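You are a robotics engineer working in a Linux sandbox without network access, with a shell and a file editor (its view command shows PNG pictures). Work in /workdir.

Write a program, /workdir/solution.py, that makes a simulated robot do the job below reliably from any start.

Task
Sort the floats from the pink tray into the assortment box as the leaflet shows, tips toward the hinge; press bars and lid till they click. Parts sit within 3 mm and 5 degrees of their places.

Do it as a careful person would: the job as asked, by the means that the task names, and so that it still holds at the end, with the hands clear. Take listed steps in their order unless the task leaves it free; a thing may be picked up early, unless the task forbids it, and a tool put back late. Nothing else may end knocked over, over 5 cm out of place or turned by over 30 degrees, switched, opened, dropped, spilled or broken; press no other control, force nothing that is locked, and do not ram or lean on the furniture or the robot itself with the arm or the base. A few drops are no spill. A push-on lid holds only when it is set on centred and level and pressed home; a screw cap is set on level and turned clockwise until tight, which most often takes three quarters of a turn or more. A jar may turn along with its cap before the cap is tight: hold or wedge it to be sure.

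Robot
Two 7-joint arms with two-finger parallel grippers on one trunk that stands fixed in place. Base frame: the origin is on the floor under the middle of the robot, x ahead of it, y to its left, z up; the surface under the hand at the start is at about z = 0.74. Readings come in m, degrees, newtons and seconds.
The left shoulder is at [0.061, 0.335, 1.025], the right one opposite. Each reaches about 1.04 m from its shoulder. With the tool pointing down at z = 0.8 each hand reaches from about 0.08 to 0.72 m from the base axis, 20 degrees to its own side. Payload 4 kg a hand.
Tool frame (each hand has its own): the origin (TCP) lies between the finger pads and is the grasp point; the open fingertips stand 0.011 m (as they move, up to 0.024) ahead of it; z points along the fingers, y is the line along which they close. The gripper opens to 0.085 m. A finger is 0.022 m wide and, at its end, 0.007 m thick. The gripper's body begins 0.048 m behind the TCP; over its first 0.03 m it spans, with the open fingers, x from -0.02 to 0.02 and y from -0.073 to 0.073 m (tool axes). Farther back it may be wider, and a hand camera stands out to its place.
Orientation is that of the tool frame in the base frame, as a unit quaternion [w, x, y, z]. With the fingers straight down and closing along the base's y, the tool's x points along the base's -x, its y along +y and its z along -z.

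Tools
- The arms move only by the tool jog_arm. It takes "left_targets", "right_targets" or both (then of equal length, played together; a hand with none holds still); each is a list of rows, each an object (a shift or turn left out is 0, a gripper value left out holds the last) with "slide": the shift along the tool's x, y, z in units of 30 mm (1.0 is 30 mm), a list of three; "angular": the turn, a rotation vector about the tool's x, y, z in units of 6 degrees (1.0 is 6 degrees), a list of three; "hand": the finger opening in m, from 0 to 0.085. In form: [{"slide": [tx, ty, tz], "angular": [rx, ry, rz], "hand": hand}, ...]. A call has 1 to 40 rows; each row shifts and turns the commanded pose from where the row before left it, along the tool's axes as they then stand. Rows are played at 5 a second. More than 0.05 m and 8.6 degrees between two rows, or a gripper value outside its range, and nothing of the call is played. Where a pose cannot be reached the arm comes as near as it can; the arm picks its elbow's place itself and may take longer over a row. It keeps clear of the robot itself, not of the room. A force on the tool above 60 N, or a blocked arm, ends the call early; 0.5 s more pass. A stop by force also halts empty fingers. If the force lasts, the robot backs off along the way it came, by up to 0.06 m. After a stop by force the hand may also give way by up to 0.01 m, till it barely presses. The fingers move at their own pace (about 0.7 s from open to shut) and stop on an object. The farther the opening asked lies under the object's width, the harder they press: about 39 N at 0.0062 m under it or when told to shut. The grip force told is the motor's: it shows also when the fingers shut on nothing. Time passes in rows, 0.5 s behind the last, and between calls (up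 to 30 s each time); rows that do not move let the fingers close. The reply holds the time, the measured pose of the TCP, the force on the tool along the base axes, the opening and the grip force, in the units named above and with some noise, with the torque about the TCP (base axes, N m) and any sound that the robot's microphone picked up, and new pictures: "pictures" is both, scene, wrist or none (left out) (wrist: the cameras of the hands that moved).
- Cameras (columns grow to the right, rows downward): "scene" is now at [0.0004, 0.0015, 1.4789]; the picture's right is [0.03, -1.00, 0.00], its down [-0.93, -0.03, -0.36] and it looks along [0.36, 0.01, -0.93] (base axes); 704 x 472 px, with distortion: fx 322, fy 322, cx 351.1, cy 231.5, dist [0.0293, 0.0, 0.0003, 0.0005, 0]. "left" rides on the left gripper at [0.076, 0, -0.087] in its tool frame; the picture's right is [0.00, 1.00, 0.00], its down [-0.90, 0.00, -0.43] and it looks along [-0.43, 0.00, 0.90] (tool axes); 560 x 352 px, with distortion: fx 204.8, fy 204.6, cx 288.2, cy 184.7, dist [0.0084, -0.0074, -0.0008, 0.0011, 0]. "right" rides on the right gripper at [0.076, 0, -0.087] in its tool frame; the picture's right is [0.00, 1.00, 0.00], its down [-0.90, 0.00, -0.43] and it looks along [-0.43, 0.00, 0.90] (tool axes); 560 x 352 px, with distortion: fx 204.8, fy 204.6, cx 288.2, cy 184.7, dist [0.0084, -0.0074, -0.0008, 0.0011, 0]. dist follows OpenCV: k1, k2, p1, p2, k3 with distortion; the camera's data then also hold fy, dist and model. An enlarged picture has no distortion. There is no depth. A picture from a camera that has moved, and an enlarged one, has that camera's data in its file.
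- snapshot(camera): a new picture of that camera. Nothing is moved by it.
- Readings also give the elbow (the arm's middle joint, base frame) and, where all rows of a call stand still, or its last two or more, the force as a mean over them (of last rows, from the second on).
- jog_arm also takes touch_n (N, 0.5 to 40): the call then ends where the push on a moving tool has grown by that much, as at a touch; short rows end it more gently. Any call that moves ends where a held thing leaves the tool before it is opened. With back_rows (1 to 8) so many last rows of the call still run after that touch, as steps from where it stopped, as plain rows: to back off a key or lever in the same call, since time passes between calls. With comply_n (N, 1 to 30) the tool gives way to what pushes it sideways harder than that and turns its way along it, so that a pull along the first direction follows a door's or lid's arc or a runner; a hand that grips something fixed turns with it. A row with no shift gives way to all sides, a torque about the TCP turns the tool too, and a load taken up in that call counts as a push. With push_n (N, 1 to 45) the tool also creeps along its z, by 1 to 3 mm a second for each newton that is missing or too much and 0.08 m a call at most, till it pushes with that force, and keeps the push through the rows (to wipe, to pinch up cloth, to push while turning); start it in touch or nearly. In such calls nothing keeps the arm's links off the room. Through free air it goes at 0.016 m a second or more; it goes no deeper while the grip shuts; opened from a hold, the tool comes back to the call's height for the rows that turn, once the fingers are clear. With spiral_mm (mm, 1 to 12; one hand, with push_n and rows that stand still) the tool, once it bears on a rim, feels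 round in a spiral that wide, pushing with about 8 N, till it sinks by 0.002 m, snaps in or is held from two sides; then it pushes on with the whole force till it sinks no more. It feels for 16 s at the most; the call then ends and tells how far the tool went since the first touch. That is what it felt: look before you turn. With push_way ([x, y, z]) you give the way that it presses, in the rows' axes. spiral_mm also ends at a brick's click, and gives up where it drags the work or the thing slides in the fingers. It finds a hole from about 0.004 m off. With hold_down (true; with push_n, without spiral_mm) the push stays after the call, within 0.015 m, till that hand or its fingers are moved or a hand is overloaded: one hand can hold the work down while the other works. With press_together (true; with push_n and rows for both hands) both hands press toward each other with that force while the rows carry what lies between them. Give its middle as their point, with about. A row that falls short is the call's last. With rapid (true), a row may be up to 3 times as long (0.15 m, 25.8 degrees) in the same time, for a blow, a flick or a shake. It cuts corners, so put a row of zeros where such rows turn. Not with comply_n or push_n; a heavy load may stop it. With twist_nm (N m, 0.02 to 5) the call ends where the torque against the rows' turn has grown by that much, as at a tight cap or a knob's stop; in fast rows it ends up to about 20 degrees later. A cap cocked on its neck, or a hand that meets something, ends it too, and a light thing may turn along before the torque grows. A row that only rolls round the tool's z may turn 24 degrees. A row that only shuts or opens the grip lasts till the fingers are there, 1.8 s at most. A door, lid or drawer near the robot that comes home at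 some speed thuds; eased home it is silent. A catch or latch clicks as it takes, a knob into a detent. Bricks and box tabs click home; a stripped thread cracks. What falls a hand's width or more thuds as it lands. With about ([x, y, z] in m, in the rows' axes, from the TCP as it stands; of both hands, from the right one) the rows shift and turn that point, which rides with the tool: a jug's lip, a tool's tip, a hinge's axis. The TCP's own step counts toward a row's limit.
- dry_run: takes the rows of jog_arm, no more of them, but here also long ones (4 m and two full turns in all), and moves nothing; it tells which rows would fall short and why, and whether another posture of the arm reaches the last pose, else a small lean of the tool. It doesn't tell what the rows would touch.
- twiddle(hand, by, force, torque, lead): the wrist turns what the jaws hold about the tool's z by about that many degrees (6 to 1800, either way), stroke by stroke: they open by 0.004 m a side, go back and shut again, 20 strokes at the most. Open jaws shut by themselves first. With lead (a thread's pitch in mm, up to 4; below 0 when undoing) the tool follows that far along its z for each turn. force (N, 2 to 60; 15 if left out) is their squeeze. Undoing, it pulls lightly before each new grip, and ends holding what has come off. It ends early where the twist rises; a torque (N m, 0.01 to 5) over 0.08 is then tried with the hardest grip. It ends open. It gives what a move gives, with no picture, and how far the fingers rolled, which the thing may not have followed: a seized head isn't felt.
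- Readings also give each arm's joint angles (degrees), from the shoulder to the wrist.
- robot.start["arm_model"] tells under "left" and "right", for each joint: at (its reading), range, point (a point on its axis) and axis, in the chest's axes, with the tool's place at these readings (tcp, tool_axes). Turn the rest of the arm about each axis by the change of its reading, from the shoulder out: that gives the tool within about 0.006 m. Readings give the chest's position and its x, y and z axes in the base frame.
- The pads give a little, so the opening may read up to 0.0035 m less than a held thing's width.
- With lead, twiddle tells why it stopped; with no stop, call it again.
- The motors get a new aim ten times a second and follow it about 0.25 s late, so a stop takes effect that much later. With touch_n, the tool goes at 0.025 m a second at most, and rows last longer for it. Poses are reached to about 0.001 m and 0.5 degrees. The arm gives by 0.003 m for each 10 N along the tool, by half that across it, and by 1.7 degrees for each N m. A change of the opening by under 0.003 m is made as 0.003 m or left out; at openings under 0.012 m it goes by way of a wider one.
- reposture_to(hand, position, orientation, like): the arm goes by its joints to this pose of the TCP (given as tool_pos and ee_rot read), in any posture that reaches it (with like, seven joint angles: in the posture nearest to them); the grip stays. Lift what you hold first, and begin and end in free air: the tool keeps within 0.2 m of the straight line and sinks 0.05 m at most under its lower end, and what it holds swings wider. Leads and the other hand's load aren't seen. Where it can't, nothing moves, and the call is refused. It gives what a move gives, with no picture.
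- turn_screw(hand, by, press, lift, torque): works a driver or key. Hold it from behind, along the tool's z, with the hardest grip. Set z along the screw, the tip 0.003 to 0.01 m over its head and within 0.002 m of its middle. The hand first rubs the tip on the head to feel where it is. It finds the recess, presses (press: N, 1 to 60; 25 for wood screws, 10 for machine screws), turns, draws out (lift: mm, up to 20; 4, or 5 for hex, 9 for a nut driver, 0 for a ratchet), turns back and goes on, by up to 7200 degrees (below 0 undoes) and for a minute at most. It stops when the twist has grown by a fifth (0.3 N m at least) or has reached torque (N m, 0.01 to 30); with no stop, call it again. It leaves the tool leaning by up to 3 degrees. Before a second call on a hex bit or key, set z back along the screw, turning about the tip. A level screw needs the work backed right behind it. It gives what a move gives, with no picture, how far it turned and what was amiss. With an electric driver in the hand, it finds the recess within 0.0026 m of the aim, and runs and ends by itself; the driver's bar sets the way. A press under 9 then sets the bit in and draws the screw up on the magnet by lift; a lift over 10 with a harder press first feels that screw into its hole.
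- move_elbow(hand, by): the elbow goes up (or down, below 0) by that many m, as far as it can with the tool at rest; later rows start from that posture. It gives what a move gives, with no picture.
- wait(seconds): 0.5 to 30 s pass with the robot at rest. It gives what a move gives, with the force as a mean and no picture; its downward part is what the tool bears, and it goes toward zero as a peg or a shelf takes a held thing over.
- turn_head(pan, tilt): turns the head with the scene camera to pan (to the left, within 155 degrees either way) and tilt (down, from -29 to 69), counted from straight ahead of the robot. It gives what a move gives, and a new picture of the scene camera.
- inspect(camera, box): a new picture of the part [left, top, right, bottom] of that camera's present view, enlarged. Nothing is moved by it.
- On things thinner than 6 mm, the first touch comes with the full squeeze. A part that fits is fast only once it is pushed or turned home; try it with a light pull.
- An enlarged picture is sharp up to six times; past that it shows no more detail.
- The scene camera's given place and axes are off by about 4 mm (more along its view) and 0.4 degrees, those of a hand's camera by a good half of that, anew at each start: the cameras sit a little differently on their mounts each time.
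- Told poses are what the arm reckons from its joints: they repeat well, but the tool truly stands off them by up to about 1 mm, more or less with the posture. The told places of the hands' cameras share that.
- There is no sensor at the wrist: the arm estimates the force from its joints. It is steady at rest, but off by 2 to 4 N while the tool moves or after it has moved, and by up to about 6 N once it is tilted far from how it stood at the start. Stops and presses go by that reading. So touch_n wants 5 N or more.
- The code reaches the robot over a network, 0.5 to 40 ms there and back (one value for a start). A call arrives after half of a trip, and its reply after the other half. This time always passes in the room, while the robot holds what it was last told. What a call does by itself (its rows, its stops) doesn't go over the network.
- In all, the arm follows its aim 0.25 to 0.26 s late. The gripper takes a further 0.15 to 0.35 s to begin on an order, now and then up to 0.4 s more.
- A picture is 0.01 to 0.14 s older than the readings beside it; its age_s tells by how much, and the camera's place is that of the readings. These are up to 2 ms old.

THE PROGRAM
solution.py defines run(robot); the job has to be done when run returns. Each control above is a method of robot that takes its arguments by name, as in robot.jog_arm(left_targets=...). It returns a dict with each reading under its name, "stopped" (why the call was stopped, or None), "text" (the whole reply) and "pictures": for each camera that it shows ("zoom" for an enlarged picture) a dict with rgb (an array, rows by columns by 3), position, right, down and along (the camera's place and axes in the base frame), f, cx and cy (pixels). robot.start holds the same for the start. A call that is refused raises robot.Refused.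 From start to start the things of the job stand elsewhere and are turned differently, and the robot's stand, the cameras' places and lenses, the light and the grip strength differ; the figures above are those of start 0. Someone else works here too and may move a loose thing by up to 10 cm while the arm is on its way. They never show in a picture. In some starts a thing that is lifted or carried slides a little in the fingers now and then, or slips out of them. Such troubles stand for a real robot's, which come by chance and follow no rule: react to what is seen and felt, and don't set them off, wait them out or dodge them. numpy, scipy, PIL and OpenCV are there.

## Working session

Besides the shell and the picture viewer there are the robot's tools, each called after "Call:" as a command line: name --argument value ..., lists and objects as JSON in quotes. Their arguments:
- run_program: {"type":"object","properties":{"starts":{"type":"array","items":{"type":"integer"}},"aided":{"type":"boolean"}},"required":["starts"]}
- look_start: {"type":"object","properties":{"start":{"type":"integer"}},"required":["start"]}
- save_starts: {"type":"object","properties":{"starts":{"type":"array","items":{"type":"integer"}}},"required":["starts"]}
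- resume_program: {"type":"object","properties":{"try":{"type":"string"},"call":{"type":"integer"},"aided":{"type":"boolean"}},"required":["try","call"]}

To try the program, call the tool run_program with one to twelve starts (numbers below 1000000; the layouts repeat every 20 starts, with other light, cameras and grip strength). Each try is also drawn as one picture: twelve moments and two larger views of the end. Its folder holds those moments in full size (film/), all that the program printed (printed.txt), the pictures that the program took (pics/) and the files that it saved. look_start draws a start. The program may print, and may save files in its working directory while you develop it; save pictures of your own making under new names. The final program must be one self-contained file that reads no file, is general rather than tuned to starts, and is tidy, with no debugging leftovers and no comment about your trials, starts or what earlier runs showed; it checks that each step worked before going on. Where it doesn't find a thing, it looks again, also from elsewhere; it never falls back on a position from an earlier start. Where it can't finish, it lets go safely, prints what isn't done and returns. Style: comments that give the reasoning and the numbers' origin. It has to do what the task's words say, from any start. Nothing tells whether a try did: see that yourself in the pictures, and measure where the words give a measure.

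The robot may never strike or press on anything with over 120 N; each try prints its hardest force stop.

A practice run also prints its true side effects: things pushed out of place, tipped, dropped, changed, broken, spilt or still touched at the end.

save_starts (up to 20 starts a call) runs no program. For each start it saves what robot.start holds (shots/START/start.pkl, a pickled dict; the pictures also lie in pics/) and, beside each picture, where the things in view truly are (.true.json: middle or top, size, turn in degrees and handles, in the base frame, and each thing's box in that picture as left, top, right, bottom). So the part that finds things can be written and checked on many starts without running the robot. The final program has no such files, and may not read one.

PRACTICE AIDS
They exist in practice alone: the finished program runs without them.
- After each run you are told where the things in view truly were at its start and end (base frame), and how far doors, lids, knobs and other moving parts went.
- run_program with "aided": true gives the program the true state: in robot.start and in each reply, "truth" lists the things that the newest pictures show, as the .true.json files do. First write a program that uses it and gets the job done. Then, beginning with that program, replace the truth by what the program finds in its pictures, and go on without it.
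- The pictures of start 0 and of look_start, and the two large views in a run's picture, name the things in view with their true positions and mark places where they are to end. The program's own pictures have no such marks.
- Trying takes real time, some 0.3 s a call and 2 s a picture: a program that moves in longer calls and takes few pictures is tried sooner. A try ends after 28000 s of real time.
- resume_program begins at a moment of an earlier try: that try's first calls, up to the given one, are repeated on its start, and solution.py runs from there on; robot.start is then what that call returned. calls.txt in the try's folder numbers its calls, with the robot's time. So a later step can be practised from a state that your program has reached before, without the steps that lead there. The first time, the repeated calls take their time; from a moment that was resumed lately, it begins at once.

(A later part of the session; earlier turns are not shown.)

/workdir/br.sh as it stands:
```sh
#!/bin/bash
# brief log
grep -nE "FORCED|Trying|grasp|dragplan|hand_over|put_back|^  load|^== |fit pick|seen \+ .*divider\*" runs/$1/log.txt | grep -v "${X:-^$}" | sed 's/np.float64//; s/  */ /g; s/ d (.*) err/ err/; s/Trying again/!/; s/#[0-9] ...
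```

```bash
cd /workdir && for s in 8 17; do echo "#### $s"; X="== \|seen" ./br.sh 028_start$s ; done
```

```text
#### 8
45: grasp ('(30.0 0.0 25.5|180.0 0.0 0.0)', 15, True, 0.0)
50: fit pick long divider (472.3 -195.1 760.9|-0.4 -0.0 180.0) 1.00 err [ 0.3 -0.1 -0.1] -0
58:FORCED DROP long divider [106.3 14.4 103.8]
59:!: forced drop.
98: grasp ('(74.0 0.0 22.8|180.0 0.0 0.0)', 39, True, 8.0)
102: fit pick long divider* (387.8 -149.9 775.1|7.9 12.2 -116.6) 0.78 err [-0.2 -0.9 0.1] 0
107: - hand_over 
109: load (-76.0 -0.6 16.4|-179.5 -0.7 0.5) change (-2.4 0.6 0.0|0.0 -0.2 0.1)
130:FORCED DROP long divider [ 31.3 -0.4 121.7]
131:!: forced drop.
157: grasp ('(-30.0 -0.0 25.5|0.0 180.0 0.0)', 15, True, 1.0)
161: fit pick long divider (419.4 -30.2 764.7|-0.2 -0.2 -91.4) 0.97 err [-0.6 -0.2 -0.3] -0
172: load (-30.9 0.1 25.3|0.1 179.9 -0.1) change (0.5 0.1 -0.0|-0.0 0.0 0.3)
206: grasp None
208: dragplan ('(418.9 -60.9 798.9|180.0 -2.5 -0.0)', array([12. , -0.3, 0. ]))
213:!: there was no room to take the short divider.
242: grasp ('(-16.0 0.0 25.5|180.0 0.0 0.0)', 15, True, 0.0)
246: fit pick short divider (472.2 -234.2 761.4|-0.1 -0.0 179.9) 1.00 err [ 0.2 -0.2 0.4] -0
254:FORCED DROP short divider [ 67.4 36.2 121.9]
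255:!: forced drop.
392: grasp ('(38.0 0.0 22.8|180.0 0.0 0.0)', 39, True, 0.0)
396: fit pick short divider* (418.1 -71.9 771.2|4.6 -3.3 -179.9) 0.96 err [ 0.1 0.1 -0.8] 0
401: - hand_over 
403: load (-38.4 0.2 15.0|179.8 -0.5 -1.0) change (-0.5 -0.2 0.0|-0.0 -0.5 0.3)
429: load (16.1 -0.1 25.7|-179.9 0.2 -1.1) change (1.0 0.1 0.2|-0.0 0.6 0.2)
460: - put_back 
482:!: the short divider does not go down into its place.
509: grasp ('(-16.0 0.0 25.5|180.0 0.0 0.0)', 15, True, 0.0)
513: fit pick short divider (470.3 -233.7 761.9|-0.5 0.0 -180.0) 1.00 err [ 0.3 0.3 -0.1] 0
522:FORCED DROP short divider [ -0.3 15.3 104.2]
523:!: forced drop.
#### 17
55: grasp ('(30.0 0.0 25.5|180.0 0.0 0.0)', 15, True, 0.0)
59: fit pick long divider (472.4 -145.6 761.2|-0.1 -0.0 -179.9) 1.00 err [ 0.4 -0.6 0.2] 0
67:FORCED DROP long divider [83.8 -6.5 85.3]
68:!: forced drop.
105: grasp ('(30.0 0.0 25.5|180.0 0.0 0.0)', 15, True, 0.0)
109: fit pick long divider (424.2 -43.1 777.6|-15.8 -1.3 -175.2) 0.92 err [ 0.2 -0.1 -0.4] 0
118:FORCED DROP long divider [-14.3 -7.8 122. ]
119:!: forced drop.
158: grasp ('(-56.0 -0.0 22.8|0.0 180.0 0.0)', 39, True, 5.0)
162: fit pick long divider* (464.5 31.9 761.3|-5.3 6.6 113.5) 1.00 err [ 0.5 -1.1 -0.7] -0
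167: - hand_over 
169: load (-56.8 0.1 15.0|0.1 179.6 0.2) change (-0.0 0.1 -0.1|0.0 -0.3 0.2)
195: load (-29.9 0.1 25.6|179.8 0.1 0.7) change (0.4 -0.1 -0.0|0.0 -0.0 -0.2)
217: grasp ('(-16.0 0.0 25.5|180.0 0.0 0.0)', 15, True, 0.0)
221: fit pick short divider (472.2 -185.4 761.5|-0.6 0.0 -180.0) 0.97 err [ 0.2 -0.4 0.5] 0
229:FORCED DROP short divider [77.2 19.2 86.4]
230:!: forced drop.
262: grasp ('(-16.0 0.0 25.5|180.0 0.0 0.0)', 15, True, 0.0)
266: fit pick short divider (457.1 -15.0 759.1|-3.9 0.1 177.8) 0.62 err [ 1.1 11. -12.9] -0
276:!: the fingers have not caught the short divider.
406: grasp ('(16.0 -0.0 25.5|0.0 180.0 0.0)', 15, True, (1.0))
410: fit pick short divider (456.8 -15.4 759.0|0.3 0.0 178.8) 0.62 err [ 0.8 11.6 -12. ] -0
420:!: the fingers have not caught the short divider.
469: grasp ('(38.0 0.0 22.8|180.0 0.0 0.0)', 39, True, (0.0))
474: fit pick short divider* (458.9 -28.3 766.0|-9.4 -0.9 179.7) 0.49 err [ 4.9 0.7 -5. ] 1
479: - hand_over 
481: load (-32.0 -0.2 15.7|-179.8 -0.7 0.1) change (4.4 0.2 0.1|0.0 0.1 -0.7)
509: load (15.9 -0.0 25.4|-179.6 -0.3 -1.3) change (-0.4 0.0 0.3|-0.0 0.9 -0.6)
```

```bash
cd /workdir && cat lgn.sh; ./lgn.sh 028_start2 222 227; ./lgn.sh 028_start2 349 360; ./lgn.sh 028_start2 450 463;  ./lgn.sh 028_start2 746 758; ./lgn.sh 028_start2 113 121
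```

```text
#!/bin/bash
# lgn.sh run fromline toline
sed -n "$2,$3p" runs/$1/log.txt | sed "s/{'touch_n': \([0-9]*\)}/T\1/; s/stopped in row \([0-9]*\) ([a-z]* hand):/row\1/; s/  */ /g; s/; the commanded.*//" | cut -c1-${W:-150}
 fit pick long divider* (477.5 130.3 757.6|5.1 1.6 -141.6) 0.93 d (-0.1 0.0 0.0|0.0 -0.0 0.1) err [-0.5 0.3 0.6] 0
 jog#117 r 14 T6 t229 [506.3 154.4 776. ] y38 w38.9 g0 F [0.5 2.3 3. ] j [48 59 3 -7] 
 jog#118 r 1 t231 [506.2 154.4 775.9] y38 w27.1 g17 F [0.2 1.8 2.1] j [48 59 3 -6] 
 jog#119 r 1 t231 [506.2 154.4 775.9] y38 w26.9 g17 F [0.2 1.8 2. ] j [48 59 3 -6] 
 jog#120 r 5 t233 [507.1 154.1 811.6] y38 w23.3 g0 F [-0.6 0.9 -0.2] j [49 56 5 -6] row5 the held thing left the tool
Trying again: the long divider has slipped from the fingers.
 jog#194 r 14 T6 t382 [406. 46.9 774.1] y-173 w30.0 g0 F [-1.1 -0.3 3.7] j [ 35 52 -27 110] row14 touch 
 jog#195 r 1 t383 [407. 47. 775.4] y-173 w30.0 g0 F [0.4 0. 0.6] j [ 35 52 -27 111] 
 jog#196 r 1 t384 [406.9 47. 775.6] y-173 w30.0 g0 F [0.4 0. 0.4] j [ 35 52 -27 110] 
 jog#197 r 6 T6 t386 [406.7 46.7 774.2] y-173 w30.0 g0 F [-0.8 0.2 3. ] j [ 35 52 -27 110] row5 touch 
 jog#198 r 1 t387 [407.1 47.1 774.6] y-173 w27.1 g21 F [-0.7 2.1 1.3] j [ 35 52 -27 111] 
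 jog#199 r 1 t388 [407.1 47.1 774.6] y-173 w27.1 g21 F [1.3 1.2 0.8] j [ 35 52 -28 111] 
 jog#200 r 5 t389 [407.4 46.5 809. ] y-173 w26.9 g21 F [-0.7 1.4 -0.1] j [ 34 49 -29 112] 
 - hand_over #200 real 462
 view v042_measure_load
 load (-75.5 0.0 22.7|-179.9 -0.1 -1.4) change (-1.3 0.0 -0.3|0.0 0.7 -0.3)
 jog#202 r 1 t390 [406.9 47.6 815.8] y-173 w21.1 g0 F [0.3 0.4 0.5] j [ 34 49 -29 113] row1 the held thing left the tool
Trying again: the short divider has slipped from the fingers.
 jog#253 r 15 T6 t516 [403.7 129.1 772.3] y-164 w27.1 g0 F [-1.1 -0.6 2. ] j [ 32 59 -41 114] row15 touch 
 jog#254 r 1 t517 [404.4 128.8 773.4] y-164 w30.5 g0 F [-2. 1.5 1. ] j [ 32 59 -41 114] 
 jog#255 r 1 t518 [404.4 128.8 773.5] y-164 w30.5 g0 F [-2.1 1.5 0.9] j [ 32 59 -41 114] 
 jog#256 r 7 T6 t520 [404.4 128.7 771.9] y-164 w30.5 g0 F [-0.6 1.1 1.8] j [ 32 59 -41 114] row7 touch 
 jog#257 r 1 t521 [404.1 128.1 772.6] y-164 w27.1 g17 F [-0.9 1.6 1.2] j [ 32 59 -41 114] 
 jog#258 r 1 t521 [404.1 128.6 772.6] y-164 w27.1 g17 F [-1.2 1.7 1.5] j [ 32 59 -41 114] 
 jog#259 r 5 t523 [404.2 128.1 808. ] y-164 w26.9 g16 F [-0.5 0.8 0.6] j [ 32 56 -42 116] 
 - hand_over #259 real 645
 view v052_measure_load
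 load (-37.7 0.2 23.2|180.0 -0.2 -0.5) change (-0.8 -0.2 -0.1|-0.0 -0.5 -0.1)
 elbow [43.9, 50.6, -17.3, 76.3, 16.1, 55.3, 131.6] [0.4038, 0.1284, 0.8065] 524.6
 jog#262 r 1 t525 [403.6 127.7 815.4] y-164 w26.9 g21 F [-1.1 -0.3 0.8] j [ 43 50 -17 131] 
 jog#263 r 40 t526 [405.4 122.9 815.9] y-171 w21.1 g0 F [-0.1 0.8 1.2] j [ 43 49 -16 126] row2 the held thing left the tool
Trying again: the short divider has slipped from the fingers.
 jog#411 l 15 T6 t843 [295.4 582.8 762.7] y-154 w38.9 g0 F [ 0.5 -0.9 4.1] j [ -26 37 29 -115] row15 touch 
 jog#412 l 1 t844 [295.3 583. 764.7] y-154 w38.9 g0 F [1. 0.1 1.2] j [ -25 37 29 -116] 
 jog#413 l 1 t845 [295.4 583. 764.7] y-154 w30.0 g0 F [1.4 0.1 1.5] j [ -25 37 29 -116] 
 jog#414 l 5 T6 t846 [295.5 582.9 763.3] y-154 w30.0 g0 F [ 1.1 -0.7 2.7] j [ -26 37 29 -115] row4 touch 
 jog#415 l 1 t848 [295.7 582.9 763.6] y-154 w27.1 g18 F [ 2.2 -2.2 2.2] j [ -26 37 29 -115] 
 jog#416 l 1 t848 [295.6 582.9 763.6] y-154 w27.1 g21 F [ 2. -2.3 1.9] j [ -26 37 29 -115] 
 jog#417 l 5 t850 [295.7 582.9 798.4] y-154 w27.1 g21 F [ 1.3 -0.6 2.2] j [ -21 33 36 -120] 
 - hand_over #417 real 1129
 view v096_measure_load
 load (-37.1 0.3 22.6|179.8 -0.7 -1.0) change (0.0 -0.3 -0.5|0.0 -0.7 0.3)
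 elbow [-25.0, 31.9, 30.7, 125.3, -32.4, 30.7, -125.6] [0.2948, 0.5831, 0.7985] 850.8
 jog#420 l 6 t852 [295.2 583.2 914.4] y-154 w22.3 g0 F [ 0.7 -1.3 3.4] j [ -12 17 44 -140] row5 the held thing left the tool
Trying again: the short divider has slipped from the fingers.
 jog#52 r 15 T6 t100 [437.4 -53.3 774.3] y151 w38.9 g0 F [-0.2 1.7 2.1] j [ 14 48 -38 70] row14 touch 
 jog#53 r 1 t101 [437.3 -53.4 776.6] y151 w38.9 g0 F [-2.1 0.5 0.9] j [ 14 48 -38 70] 
 jog#54 r 1 t102 [437.4 -53.4 776.7] y151 w30.0 g0 F [-2.1 0.2 1.1] j [ 14 48 -38 70] 
 jog#55 r 8 T6 t104 [437.4 -53.2 774.3] y151 w30.0 g0 F [-1.5 1.2 1.2] j [ 15 48 -38 70] row6 touch 
 jog#56 r 1 t106 [436.8 -53.5 775.4] y151 w23.5 g0 F [-0.4 -0.8 1.5] j [ 15 48 -38 70] 
 jog#57 r 1 t107 [436.8 -53.5 775.4] y151 w23.5 g0 F [-0.2 -0.8 1.5] j [ 15 48 -38 70] 
 jog#58 r 1 t108 [436.7 -53.4 775. ] y151 w27.6 g0 F [-1.3 1.1 0.6] j [ 15 48 -38 70] 
 jog#59 r 5 t109 [434.3 -51.9 809.4] y151 w27.6 g0 F [ 0.1 1.1 -0.2] j [ 13 45 -41 72] 
Trying again: the fingers have not caught the long divider.
```

```bash
cd /workdir && ./lgn.sh 028_start0 405 476; ls runs/028_start0 | head -70 | tr '\n' ' '
```

```text
 jog#207 r 1 t400 [421.2 49.6 771.4] y-87 w26.9 g18 F [ 1. -0.2 -0.4] j [ 62 49 28 -108] 
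 jog#208 r 5 t401 [421.5 49.4 806.9] y-87 w26.9 g18 F [ 1.1 0.2 -0.8] j [ 63 46 30 -110] 
 - hand_over #208 real 488
 view v041_measure_load
 load (-36.9 -0.0 21.7|-179.9 -0.5 1.7) change (1.1 0.0 -0.4|-0.0 -1.2 -0.7)
 jog#210 r 1 t402 [421.2 49.2 814.7] y-87 w26.9 g18 F [ 0.5 0.2 -0.9] j [ 63 45 30 -110] 
 jog#211 r 20 t407 [ 462.7 -215.2 865.9] y1 w26.9 g19 F [ 0.1 2.7 -3.3] j [-28 40 -21 43] 
 jog#212 r 2 t408 [ 462.8 -215.2 866. ] y1 w26.9 g18 F [ 0.3 2.8 -3.3] j [-28 40 -21 43] 
 jog#213 r 2 t408 [ 463.5 -213.8 864.9] y1 w26.9 g18 F [-0.3 2.7 -2.4] j [-28 40 -21 43] 
 jog#214 l 25 t414 [ 409.2 -146.6 900.8] y-0 w22.8 g0 F [-0.1 0.9 0.5] j [ 19 38 -25 23] 
 jog#215 l 2 t415 [ 409.1 -146.5 900.8] y-0 w22.8 g0 F [-0.1 0.9 0.4] j [ 19 38 -25 23] 
 jog#216 l 2 t416 [ 410.6 -146.8 903.6] y-0 w22.8 g0 F [-0.8 0.5 0.6] j [ 19 37 -24 22] 
 jog#217 l 13 T6 t419 [ 410.6 -182.2 868. ] y-0 w22.8 g0 F [-0.9 1.3 2.3] j [ 22 44 -26 28] 
 jog#218 l 1 t420 [ 411. -181.4 867. ] y0 w3.1 g34 F [-0.6 2.5 1.9] j [ 23 44 -25 27] 
 jog#219 l 1 t421 [ 411. -181.6 867.2] y0 w3.1 g34 F [-0.4 2.7 1.9] j [ 23 44 -25 27] 
 jog#220 r 1 t422 [ 463.6 -215.3 865.9] y1 w31.3 g0 F [ 0.1 2.3 -1.9] j [-28 40 -21 43] 
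 jog#221 r 5 t424 [ 464.3 -239.7 889.4] y1 w31.3 g0 F [ 0. 3.8 -3.5] j [-31 37 -19 42] 
 jog#222 r 24 t429 [ 398. -549.1 1060.2] y119 w31.3 g0 F [ 0.4 1.2 -1.5] j [-55 15 -29 144] 
 jog#223 r 2 t430 [ 398. -549.1 1060.1] y119 w31.3 g0 F [ 0.3 1.2 -1.6] j [-55 15 -29 144] 
 jog#224 r 2 t431 [ 399.3 -550.3 1060.1] y119 w31.3 g0 F [ 0.4 0.6 -0.6] j [-55 15 -29 144] 
 jog#225 l 9 t434 [377.2 95.1 874.3] y-0 w2.7 g34 F [-0.7 1.2 -0.2] j [ 52 25 21 -24] 
 jog#226 l 2 t434 [377.3 94.9 874.4] y-0 w2.7 g34 F [-0.6 1.2 -0.2] j [ 52 25 20 -24] 
 jog#227 l 2 t436 [377.4 94.8 873.2] y-0 w2.7 g33 F [-0.8 1.2 0.4] j [ 51 25 20 -24] 
 - insert 1 short divider #227 real 530
 jog#228 l 26 t441 [393.3 95.3 828.7] y-178 w2.7 g34 F [-0.9 2.4 0.5] j [ 16 33 -25 122] 
 view v042_insert
 fit_box box (377.5 94.9 742.8|0.0 0.0 -87.9) 4.00 err [ 0.5 0.9 -14.2] 0
 view v043_measure_load
 load (15.0 0.1 24.9|179.8 -0.0 1.2) change (-0.8 -0.1 0.2|0.0 0.7 0.0)
 jog#231 l 1 t442 [393.4 95.2 828.2] y-178 w2.7 g34 F [-0.4 1.4 -0.4] j [ 16 34 -26 123] 
 jog#232 l 3 T6 t443 [393.3 95.6 816.9] y-178 w2.7 g34 F [-0.1 2.1 0.7] j [ 16 35 -25 122] 
 jog#233 l 2 t444 [393.6 95.4 817.2] y-178 w2.7 g33 F [-0.1 2.1 0.8] j [ 16 35 -25 122] 
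 jog#234 l 2 t445 [392.7 95.2 817.4] y-178 w2.7 g34 F [0.2 2.1 0.6] j [ 16 35 -25 122] 
 jog#235 l 25 T6 t448 [392.9 94.9 807.3] y-178 w2.7 g34 F [-1.3 1.1 1.1] j [ 17 36 -25 121] row10 touch 
 jog#236 l 3 t449 [392.2 95.8 809.8] y-178 w2.7 g34 F [-0.7 1.3 -0.5] j [ 17 35 -25 121] 
 jog#237 l 20 T6 t452 [392. 95.6 793.5] y-178 w2.7 g33 F [-0.8 0.8 1.7] j [ 17 37 -23 120] row13 touch 
 jog#238 l 3 t453 [392. 95.7 795.9] y-178 w2.7 g34 F [-0.8 1. 0.6] j [ 17 37 -24 120] 
 jog#239 l 2 t454 [390.8 95.6 795.9] y-178 w2.7 g34 F [0.1 1.3 0. ] j [ 17 37 -24 120] 
 jog#240 l 2 t455 [390.8 95.6 795.9] y-178 w2.7 g33 F [0.1 1.3 0. ] j [ 17 37 -24 120] 
 jog#241 l 11 T6 t456 [390.9 95.3 793.4] y-178 w2.7 g34 F [-1. 1.5 1.2] j [ 18 37 -24 120] row5 touch 
 jog#242 l 3 t458 [392.7 94.3 795.9] y-178 w2.7 g34 F [-0.9 2.6 0.5] j [ 17 37 -24 120] 
 jog#243 l 2 t458 [392.6 94.3 795.9] y-178 w2.7 g34 F [-1. 2.5 0.3] j [ 17 37 -24 120] 
 jog#244 l 2 t459 [391.6 95.1 795.9] y-178 w2.7 g34 F [-0.5 1.4 0.8] j [ 17 37 -24 120] 
 jog#245 l 11 T6 t461 [391.9 95.2 793.3] y-178 w2.7 g34 F [-0.7 2.7 1.2] j [ 17 37 -24 120] row6 touch 
 jog#246 l 3 t462 [393. 96.1 796. ] y-178 w2.7 g34 F [-0.7 1.6 -1. ] j [ 17 37 -24 120] 
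 jog#247 l 2 t463 [392.1 96.2 796.1] y-178 w2.7 g34 F [-0.2 2. -0.9] j [ 17 37 -24 120] 
 jog#248 l 11 T6 t465 [392.3 96.1 793.3] y-178 w2.7 g34 F [-0.6 1.8 0.5] j [ 17 37 -24 120] row5 touch 
 jog#249 l 3 t466 [392.2 95.1 796.1] y-178 w2.7 g34 F [-0.6 1.6 -0.6] j [ 17 37 -24 120] 
 jog#250 l 2 t467 [393.4 95. 795.8] y-178 w2.7 g34 F [-1. 1. 0.] j [ 17 37 -24 120] 
 jog#251 l 2 t468 [392.2 95. 795.9] y-178 w2.7 g34 F [-0.6 1.3 -0.4] j [ 17 37 -24 120] 
 jog#252 l 11 T6 t469 [392.7 95.3 793.3] y-178 w2.7 g34 F [-1.2 1.1 0.6] j [ 17 37 -24 119] row5 touch 
 jog#253 l 3 t470 [390.7 95.6 795.9] y-178 w2.7 g34 F [-0.1 1.5 -0.7] j [ 17 37 -24 119] 
 jog#254 l 11 T6 t472 [390.5 95.7 793.4] y-178 w2.7 g34 F [0. 2.4 0.4] j [ 17 37 -24 119] row5 touch 
 jog#255 l 3 t473 [392.5 93.6 795.7] y-178 w2.7 g34 F [-0.5 3.2 -0.2] j [ 17 37 -24 119] 
 jog#256 l 2 t474 [392.4 93.6 795.8] y-178 w2.7 g34 F [-0.6 3. -0.3] j [ 17 37 -24 119] 
 jog#257 l 11 T6 t475 [392.7 93.6 793.4] y-178 w2.7 g34 F [-0.6 1.8 -0.6] j [ 17 38 -24 119] row6 touch 
 jog#258 l 3 t476 [391.3 97.1 795.9] y-178 w2.7 g33 F [-0.6 1. -0.4] j [ 17 37 -24 119] 
 jog#259 l 2 t478 [391.7 97.1 795.5] y-178 w2.7 g34 F [-0.4 0.8 1. ] j [ 17 37 -24 119] 
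 jog#260 l 2 t478 [391.8 97. 795.9] y-178 w2.7 g34 F [-0.4 0.8 1. ] j [ 17 37 -24 119] 
 jog#261 l 11 T6 t480 [391.8 96.9 793.3] y-178 w2.7 g34 F [-1.1 1.1 0.7] j [ 17 37 -24 119] row5 touch 
 jog#262 l 3 t481 [393.8 95.7 795.9] y-178 w2.7 g34 F [-0.7 1.3 -0.4] j [ 17 37 -24 120] 
 jog#263 l 11 T6 t482 [394. 95.3 793.2] y-178 w2.7 g33 F [-0.4 1.2 1.2] j [ 17 38 -24 119] row4 touch 
 jog#264 l 7 t484 [394. 96. 847.9] y-178 w2.7 g34 F [-0.5 1.8 -0.6] j [ 13 32 -29 123] 
 - put_back #264 real 618
 jog#265 l 1 t485 [393.2 95.3 866.3] y-178 w2.7 g34 F [-2. 1.9 0. ] j [ 12 30 -30 124] 
 jog#266 l 8 t488 [437.7 -94.5 823.1] y180 w2.7 g33 F [-2.3 2.9 1.6] j [ 34 50 -26 115] 
 jog#267 l 24 T6 t493 [438.2 -94.5 794.6] y180 w2.7 g34 F [-1.7 3.7 0.6] j [ 34 52 -25 114] row23 touch 
 jog#268 l 3 t494 [438.2 -94.7 796.4] y180 w2.7 g34 F [-1.2 2.8 -1. ] j [ 34 52 -25 114] 
 jog#269 l 7 T6 t496 [438.1 -94.7 787.4] y180 w2.7 g34 F [-1.9 1.5 -1.1] j [ 35 53 -25 114] 
 jog#270 l 1 t497 [438.1 -94.7 787.5] y180 w6.1 g0 F [-2. 1.5 -0.9] j [ 35 53 -25 114] 
 jog#271 l 5 t499 [438.2 -94.5 822.2] y-180 w6.1 g0 F [-1.6 2.4 0. ] j [ 34 50 -26 115] 
Trying again: the short divider does not go down into its place.
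calls.txt end.pkl film film.png log.txt pics printed.txt solution.py v001_calibrate.pkl v002_calibrate.pkl v003_scene.pkl v004_scene.pkl v005_scene.pkl v006_view_box.pkl v007_view_box.pkl v008_peer.pkl v009_pick.pkl v010_view_box.pkl v011_view_box.pkl v012_scene.pkl v013_scene.pkl v014_scene.pkl v015_peer.pkl v016_pick.pkl v017_measure_load.pkl v018_view_box.pkl v019_view_box.pkl v020_peer.pkl v021_pick.pkl v022_insert.pkl v023_measure_load.pkl v024_peer.pkl v025_pick.pkl v026_view_box.pkl v027_view_box.pkl v028_scene.pkl v029_scene.pkl v030_scene.pkl v031_peer.pkl v032_view_box.pkl v033_view_box.pkl v034_peer.pkl v035_pick.pkl v036_measure_load.pkl v037_view_box.pkl v038_view_box.pkl v039_peer.pkl v040_pick.pkl v041_measure_load.pkl v042_insert.pkl v043_measure_load.pkl v044_view_box.pkl v045_view_box.pkl v046_peer.pkl v047_pick.pkl v048_insert.pkl v049_measure_load.pkl v050_insert.pkl v051_measure_load.pkl v052_view_box.pkl v053_view_box.pkl v054_peer.pkl v055_pick.pkl v056_insert.pkl v057_measure_load.pkl v058_insert.pkl v059_measure_load.pkl v060_insert.pkl v061_measure_load.pkl v062_insert.pkl 
```

```bash
cd /workdir/dev && cat sh.py u.py && python3 sh.py 028_start0 3 0.8 'v036*' 'v039*' 'v040*' 'v041*' 'v043*' 'v046*' 'v024*' 'v023*' 'v017*'
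```

```text
from u import *
# sh.py run cols scale names...
fs=[f for n in sys.argv[4:] for f in files(sys.argv[1]+'/'+n+'.pkl')]
sheet([load(f).rgb for f in fs],int(sys.argv[2]),float(sys.argv[3]),'a',['%d %s'%(num(f),f.split('/')[-1][:-4]) for f in fs])
import sys;sys.tracebacklimit=-3 if 0 else 3
import sys,pickle,glob,re,time
sys.path.insert(0,'/workdir/dev')
from lib import *
np.set_printoptions(suppress=True,precision=2,linewidth=170)
def load(f):
    d=pickle.load(open(f,'rb')); v=View.__new__(View)
    if 'png' in d: d['rgb']=cv2.imdecode(d.pop('png'),1)
    v.rgb=d.pop('rgb').astype(np.float32); v.told=Pose(*d.pop('told')); v.pose=Pose(*d.pop('pose')); v.size=np.array(v.rgb.shape[1::-1])
    for k,x in d.items(): setattr(v,k,Pose(*x[1:]) if isinstance(x,tuple) and len(x)==3 and isinstance(x[0],str) and x[0]=='P' else x)
    if '/007_' in f:
        v.centre=v.centre-0.5
        if hasattr(v,'tool'):
            v.mount=Pose(np.array([75.75,0,-87])*MM,rot([-19.99,-19.99,88.36])); v.tool=Pose(v.tool.p,v.told.R@v.mount.R.T); v.told=v.pose=v.tool@v.mount
    if re.search(r'/0(09|10|11|12)_',f) and hasattr(v,'tool') and v.pose.p[2]<1.3: v.pose=v.pose@Pose(np.array([0,.38,-1.93])*MM)
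    return v
def num(f): return int(re.search(r'start(\d+)',f).group(1))
def files(p): return sorted(glob.glob('/workdir/runs/'+p),key=lambda f:(num(f),f))
def sheet(ims,cols,sc=1,out='a',names=None):
    ims=[np.clip(i,0,255).astype(np.uint8) for i in ims]; ims=[np.dstack([i]*3) if i.ndim==2 else i for i in ims]
    h=max(i.shape[0] for i in ims);w=max(i.shape[1] for i in ims);o=[]
    for n,i in enumerate(ims):
        c=np.zeros((h,w,3),np.uint8);c[:i.shape[0],:i.shape[1]]=i
        c=cv2.resize(c,None,fx=sc,fy=sc,interpolation=cv2.INTER_CUBIC if sc>1 else cv2.INTER_AREA)
        if names: cv2.putText(c,str(names[n]),(3,13),0,0.5,(0,255,255),1)
        o.append(c)
    while len(o)%cols:o.append(o[0]*0)
    cv2.imwrite('/workdir/pics/%s.png'%out,np.vstack([np.hstack(o[r:r+cols]) for r in range(0,len(o),cols)])[...,::-1])
def draw(im,v,pts,col=(0,255,0),closed=True,dots=False):
    q=np.round(np.clip(v.project(pts),-5000,5000)*16).astype(np.int32)
    if dots:
        for a in q: cv2.circle(im,tuple(int(k) for k in a),12,col,-1,cv2.LINE_AA,4)
    else: cv2.polylines(im,[q],closed,col,1,cv2.LINE_AA,4)
def big(v,s):
    import copy; w=copy.copy(v); w.focal=v.focal*s; w.centre=(v.centre+.5)*s-.5
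    return cv2.resize(v.rgb.astype(np.uint8),None,fx=s,fy=s,interpolation=cv2.INTER_CUBIC),w
def L(run,n): return load(glob.glob('/workdir/runs/%s/v%03d_*.pkl'%(run,n))[0])
def P(p): return '(%s|%s)'%(' '.join('%.1f'%v for v in p.p/MM),' '.join('%.1f'%v for v in rotvec(p.R)))
def show(v,things,s=1.5):
    im,w=big(v,s)
    for (part,pose,*_),col in zip(things,[(0,255,0),(255,255,0),(0,255,255)]*20):
        if isinstance(part,Block):
            draw(im,w,pose(part.silhouette(pose.inv()(v.pose.p)).points),col,dots=True)
        else:
            p,n,sg=part.skin(pose.inv()(v.pose.p)); draw(im,w,pose(p[sg==-1]),col,dots=True)
    return im
```

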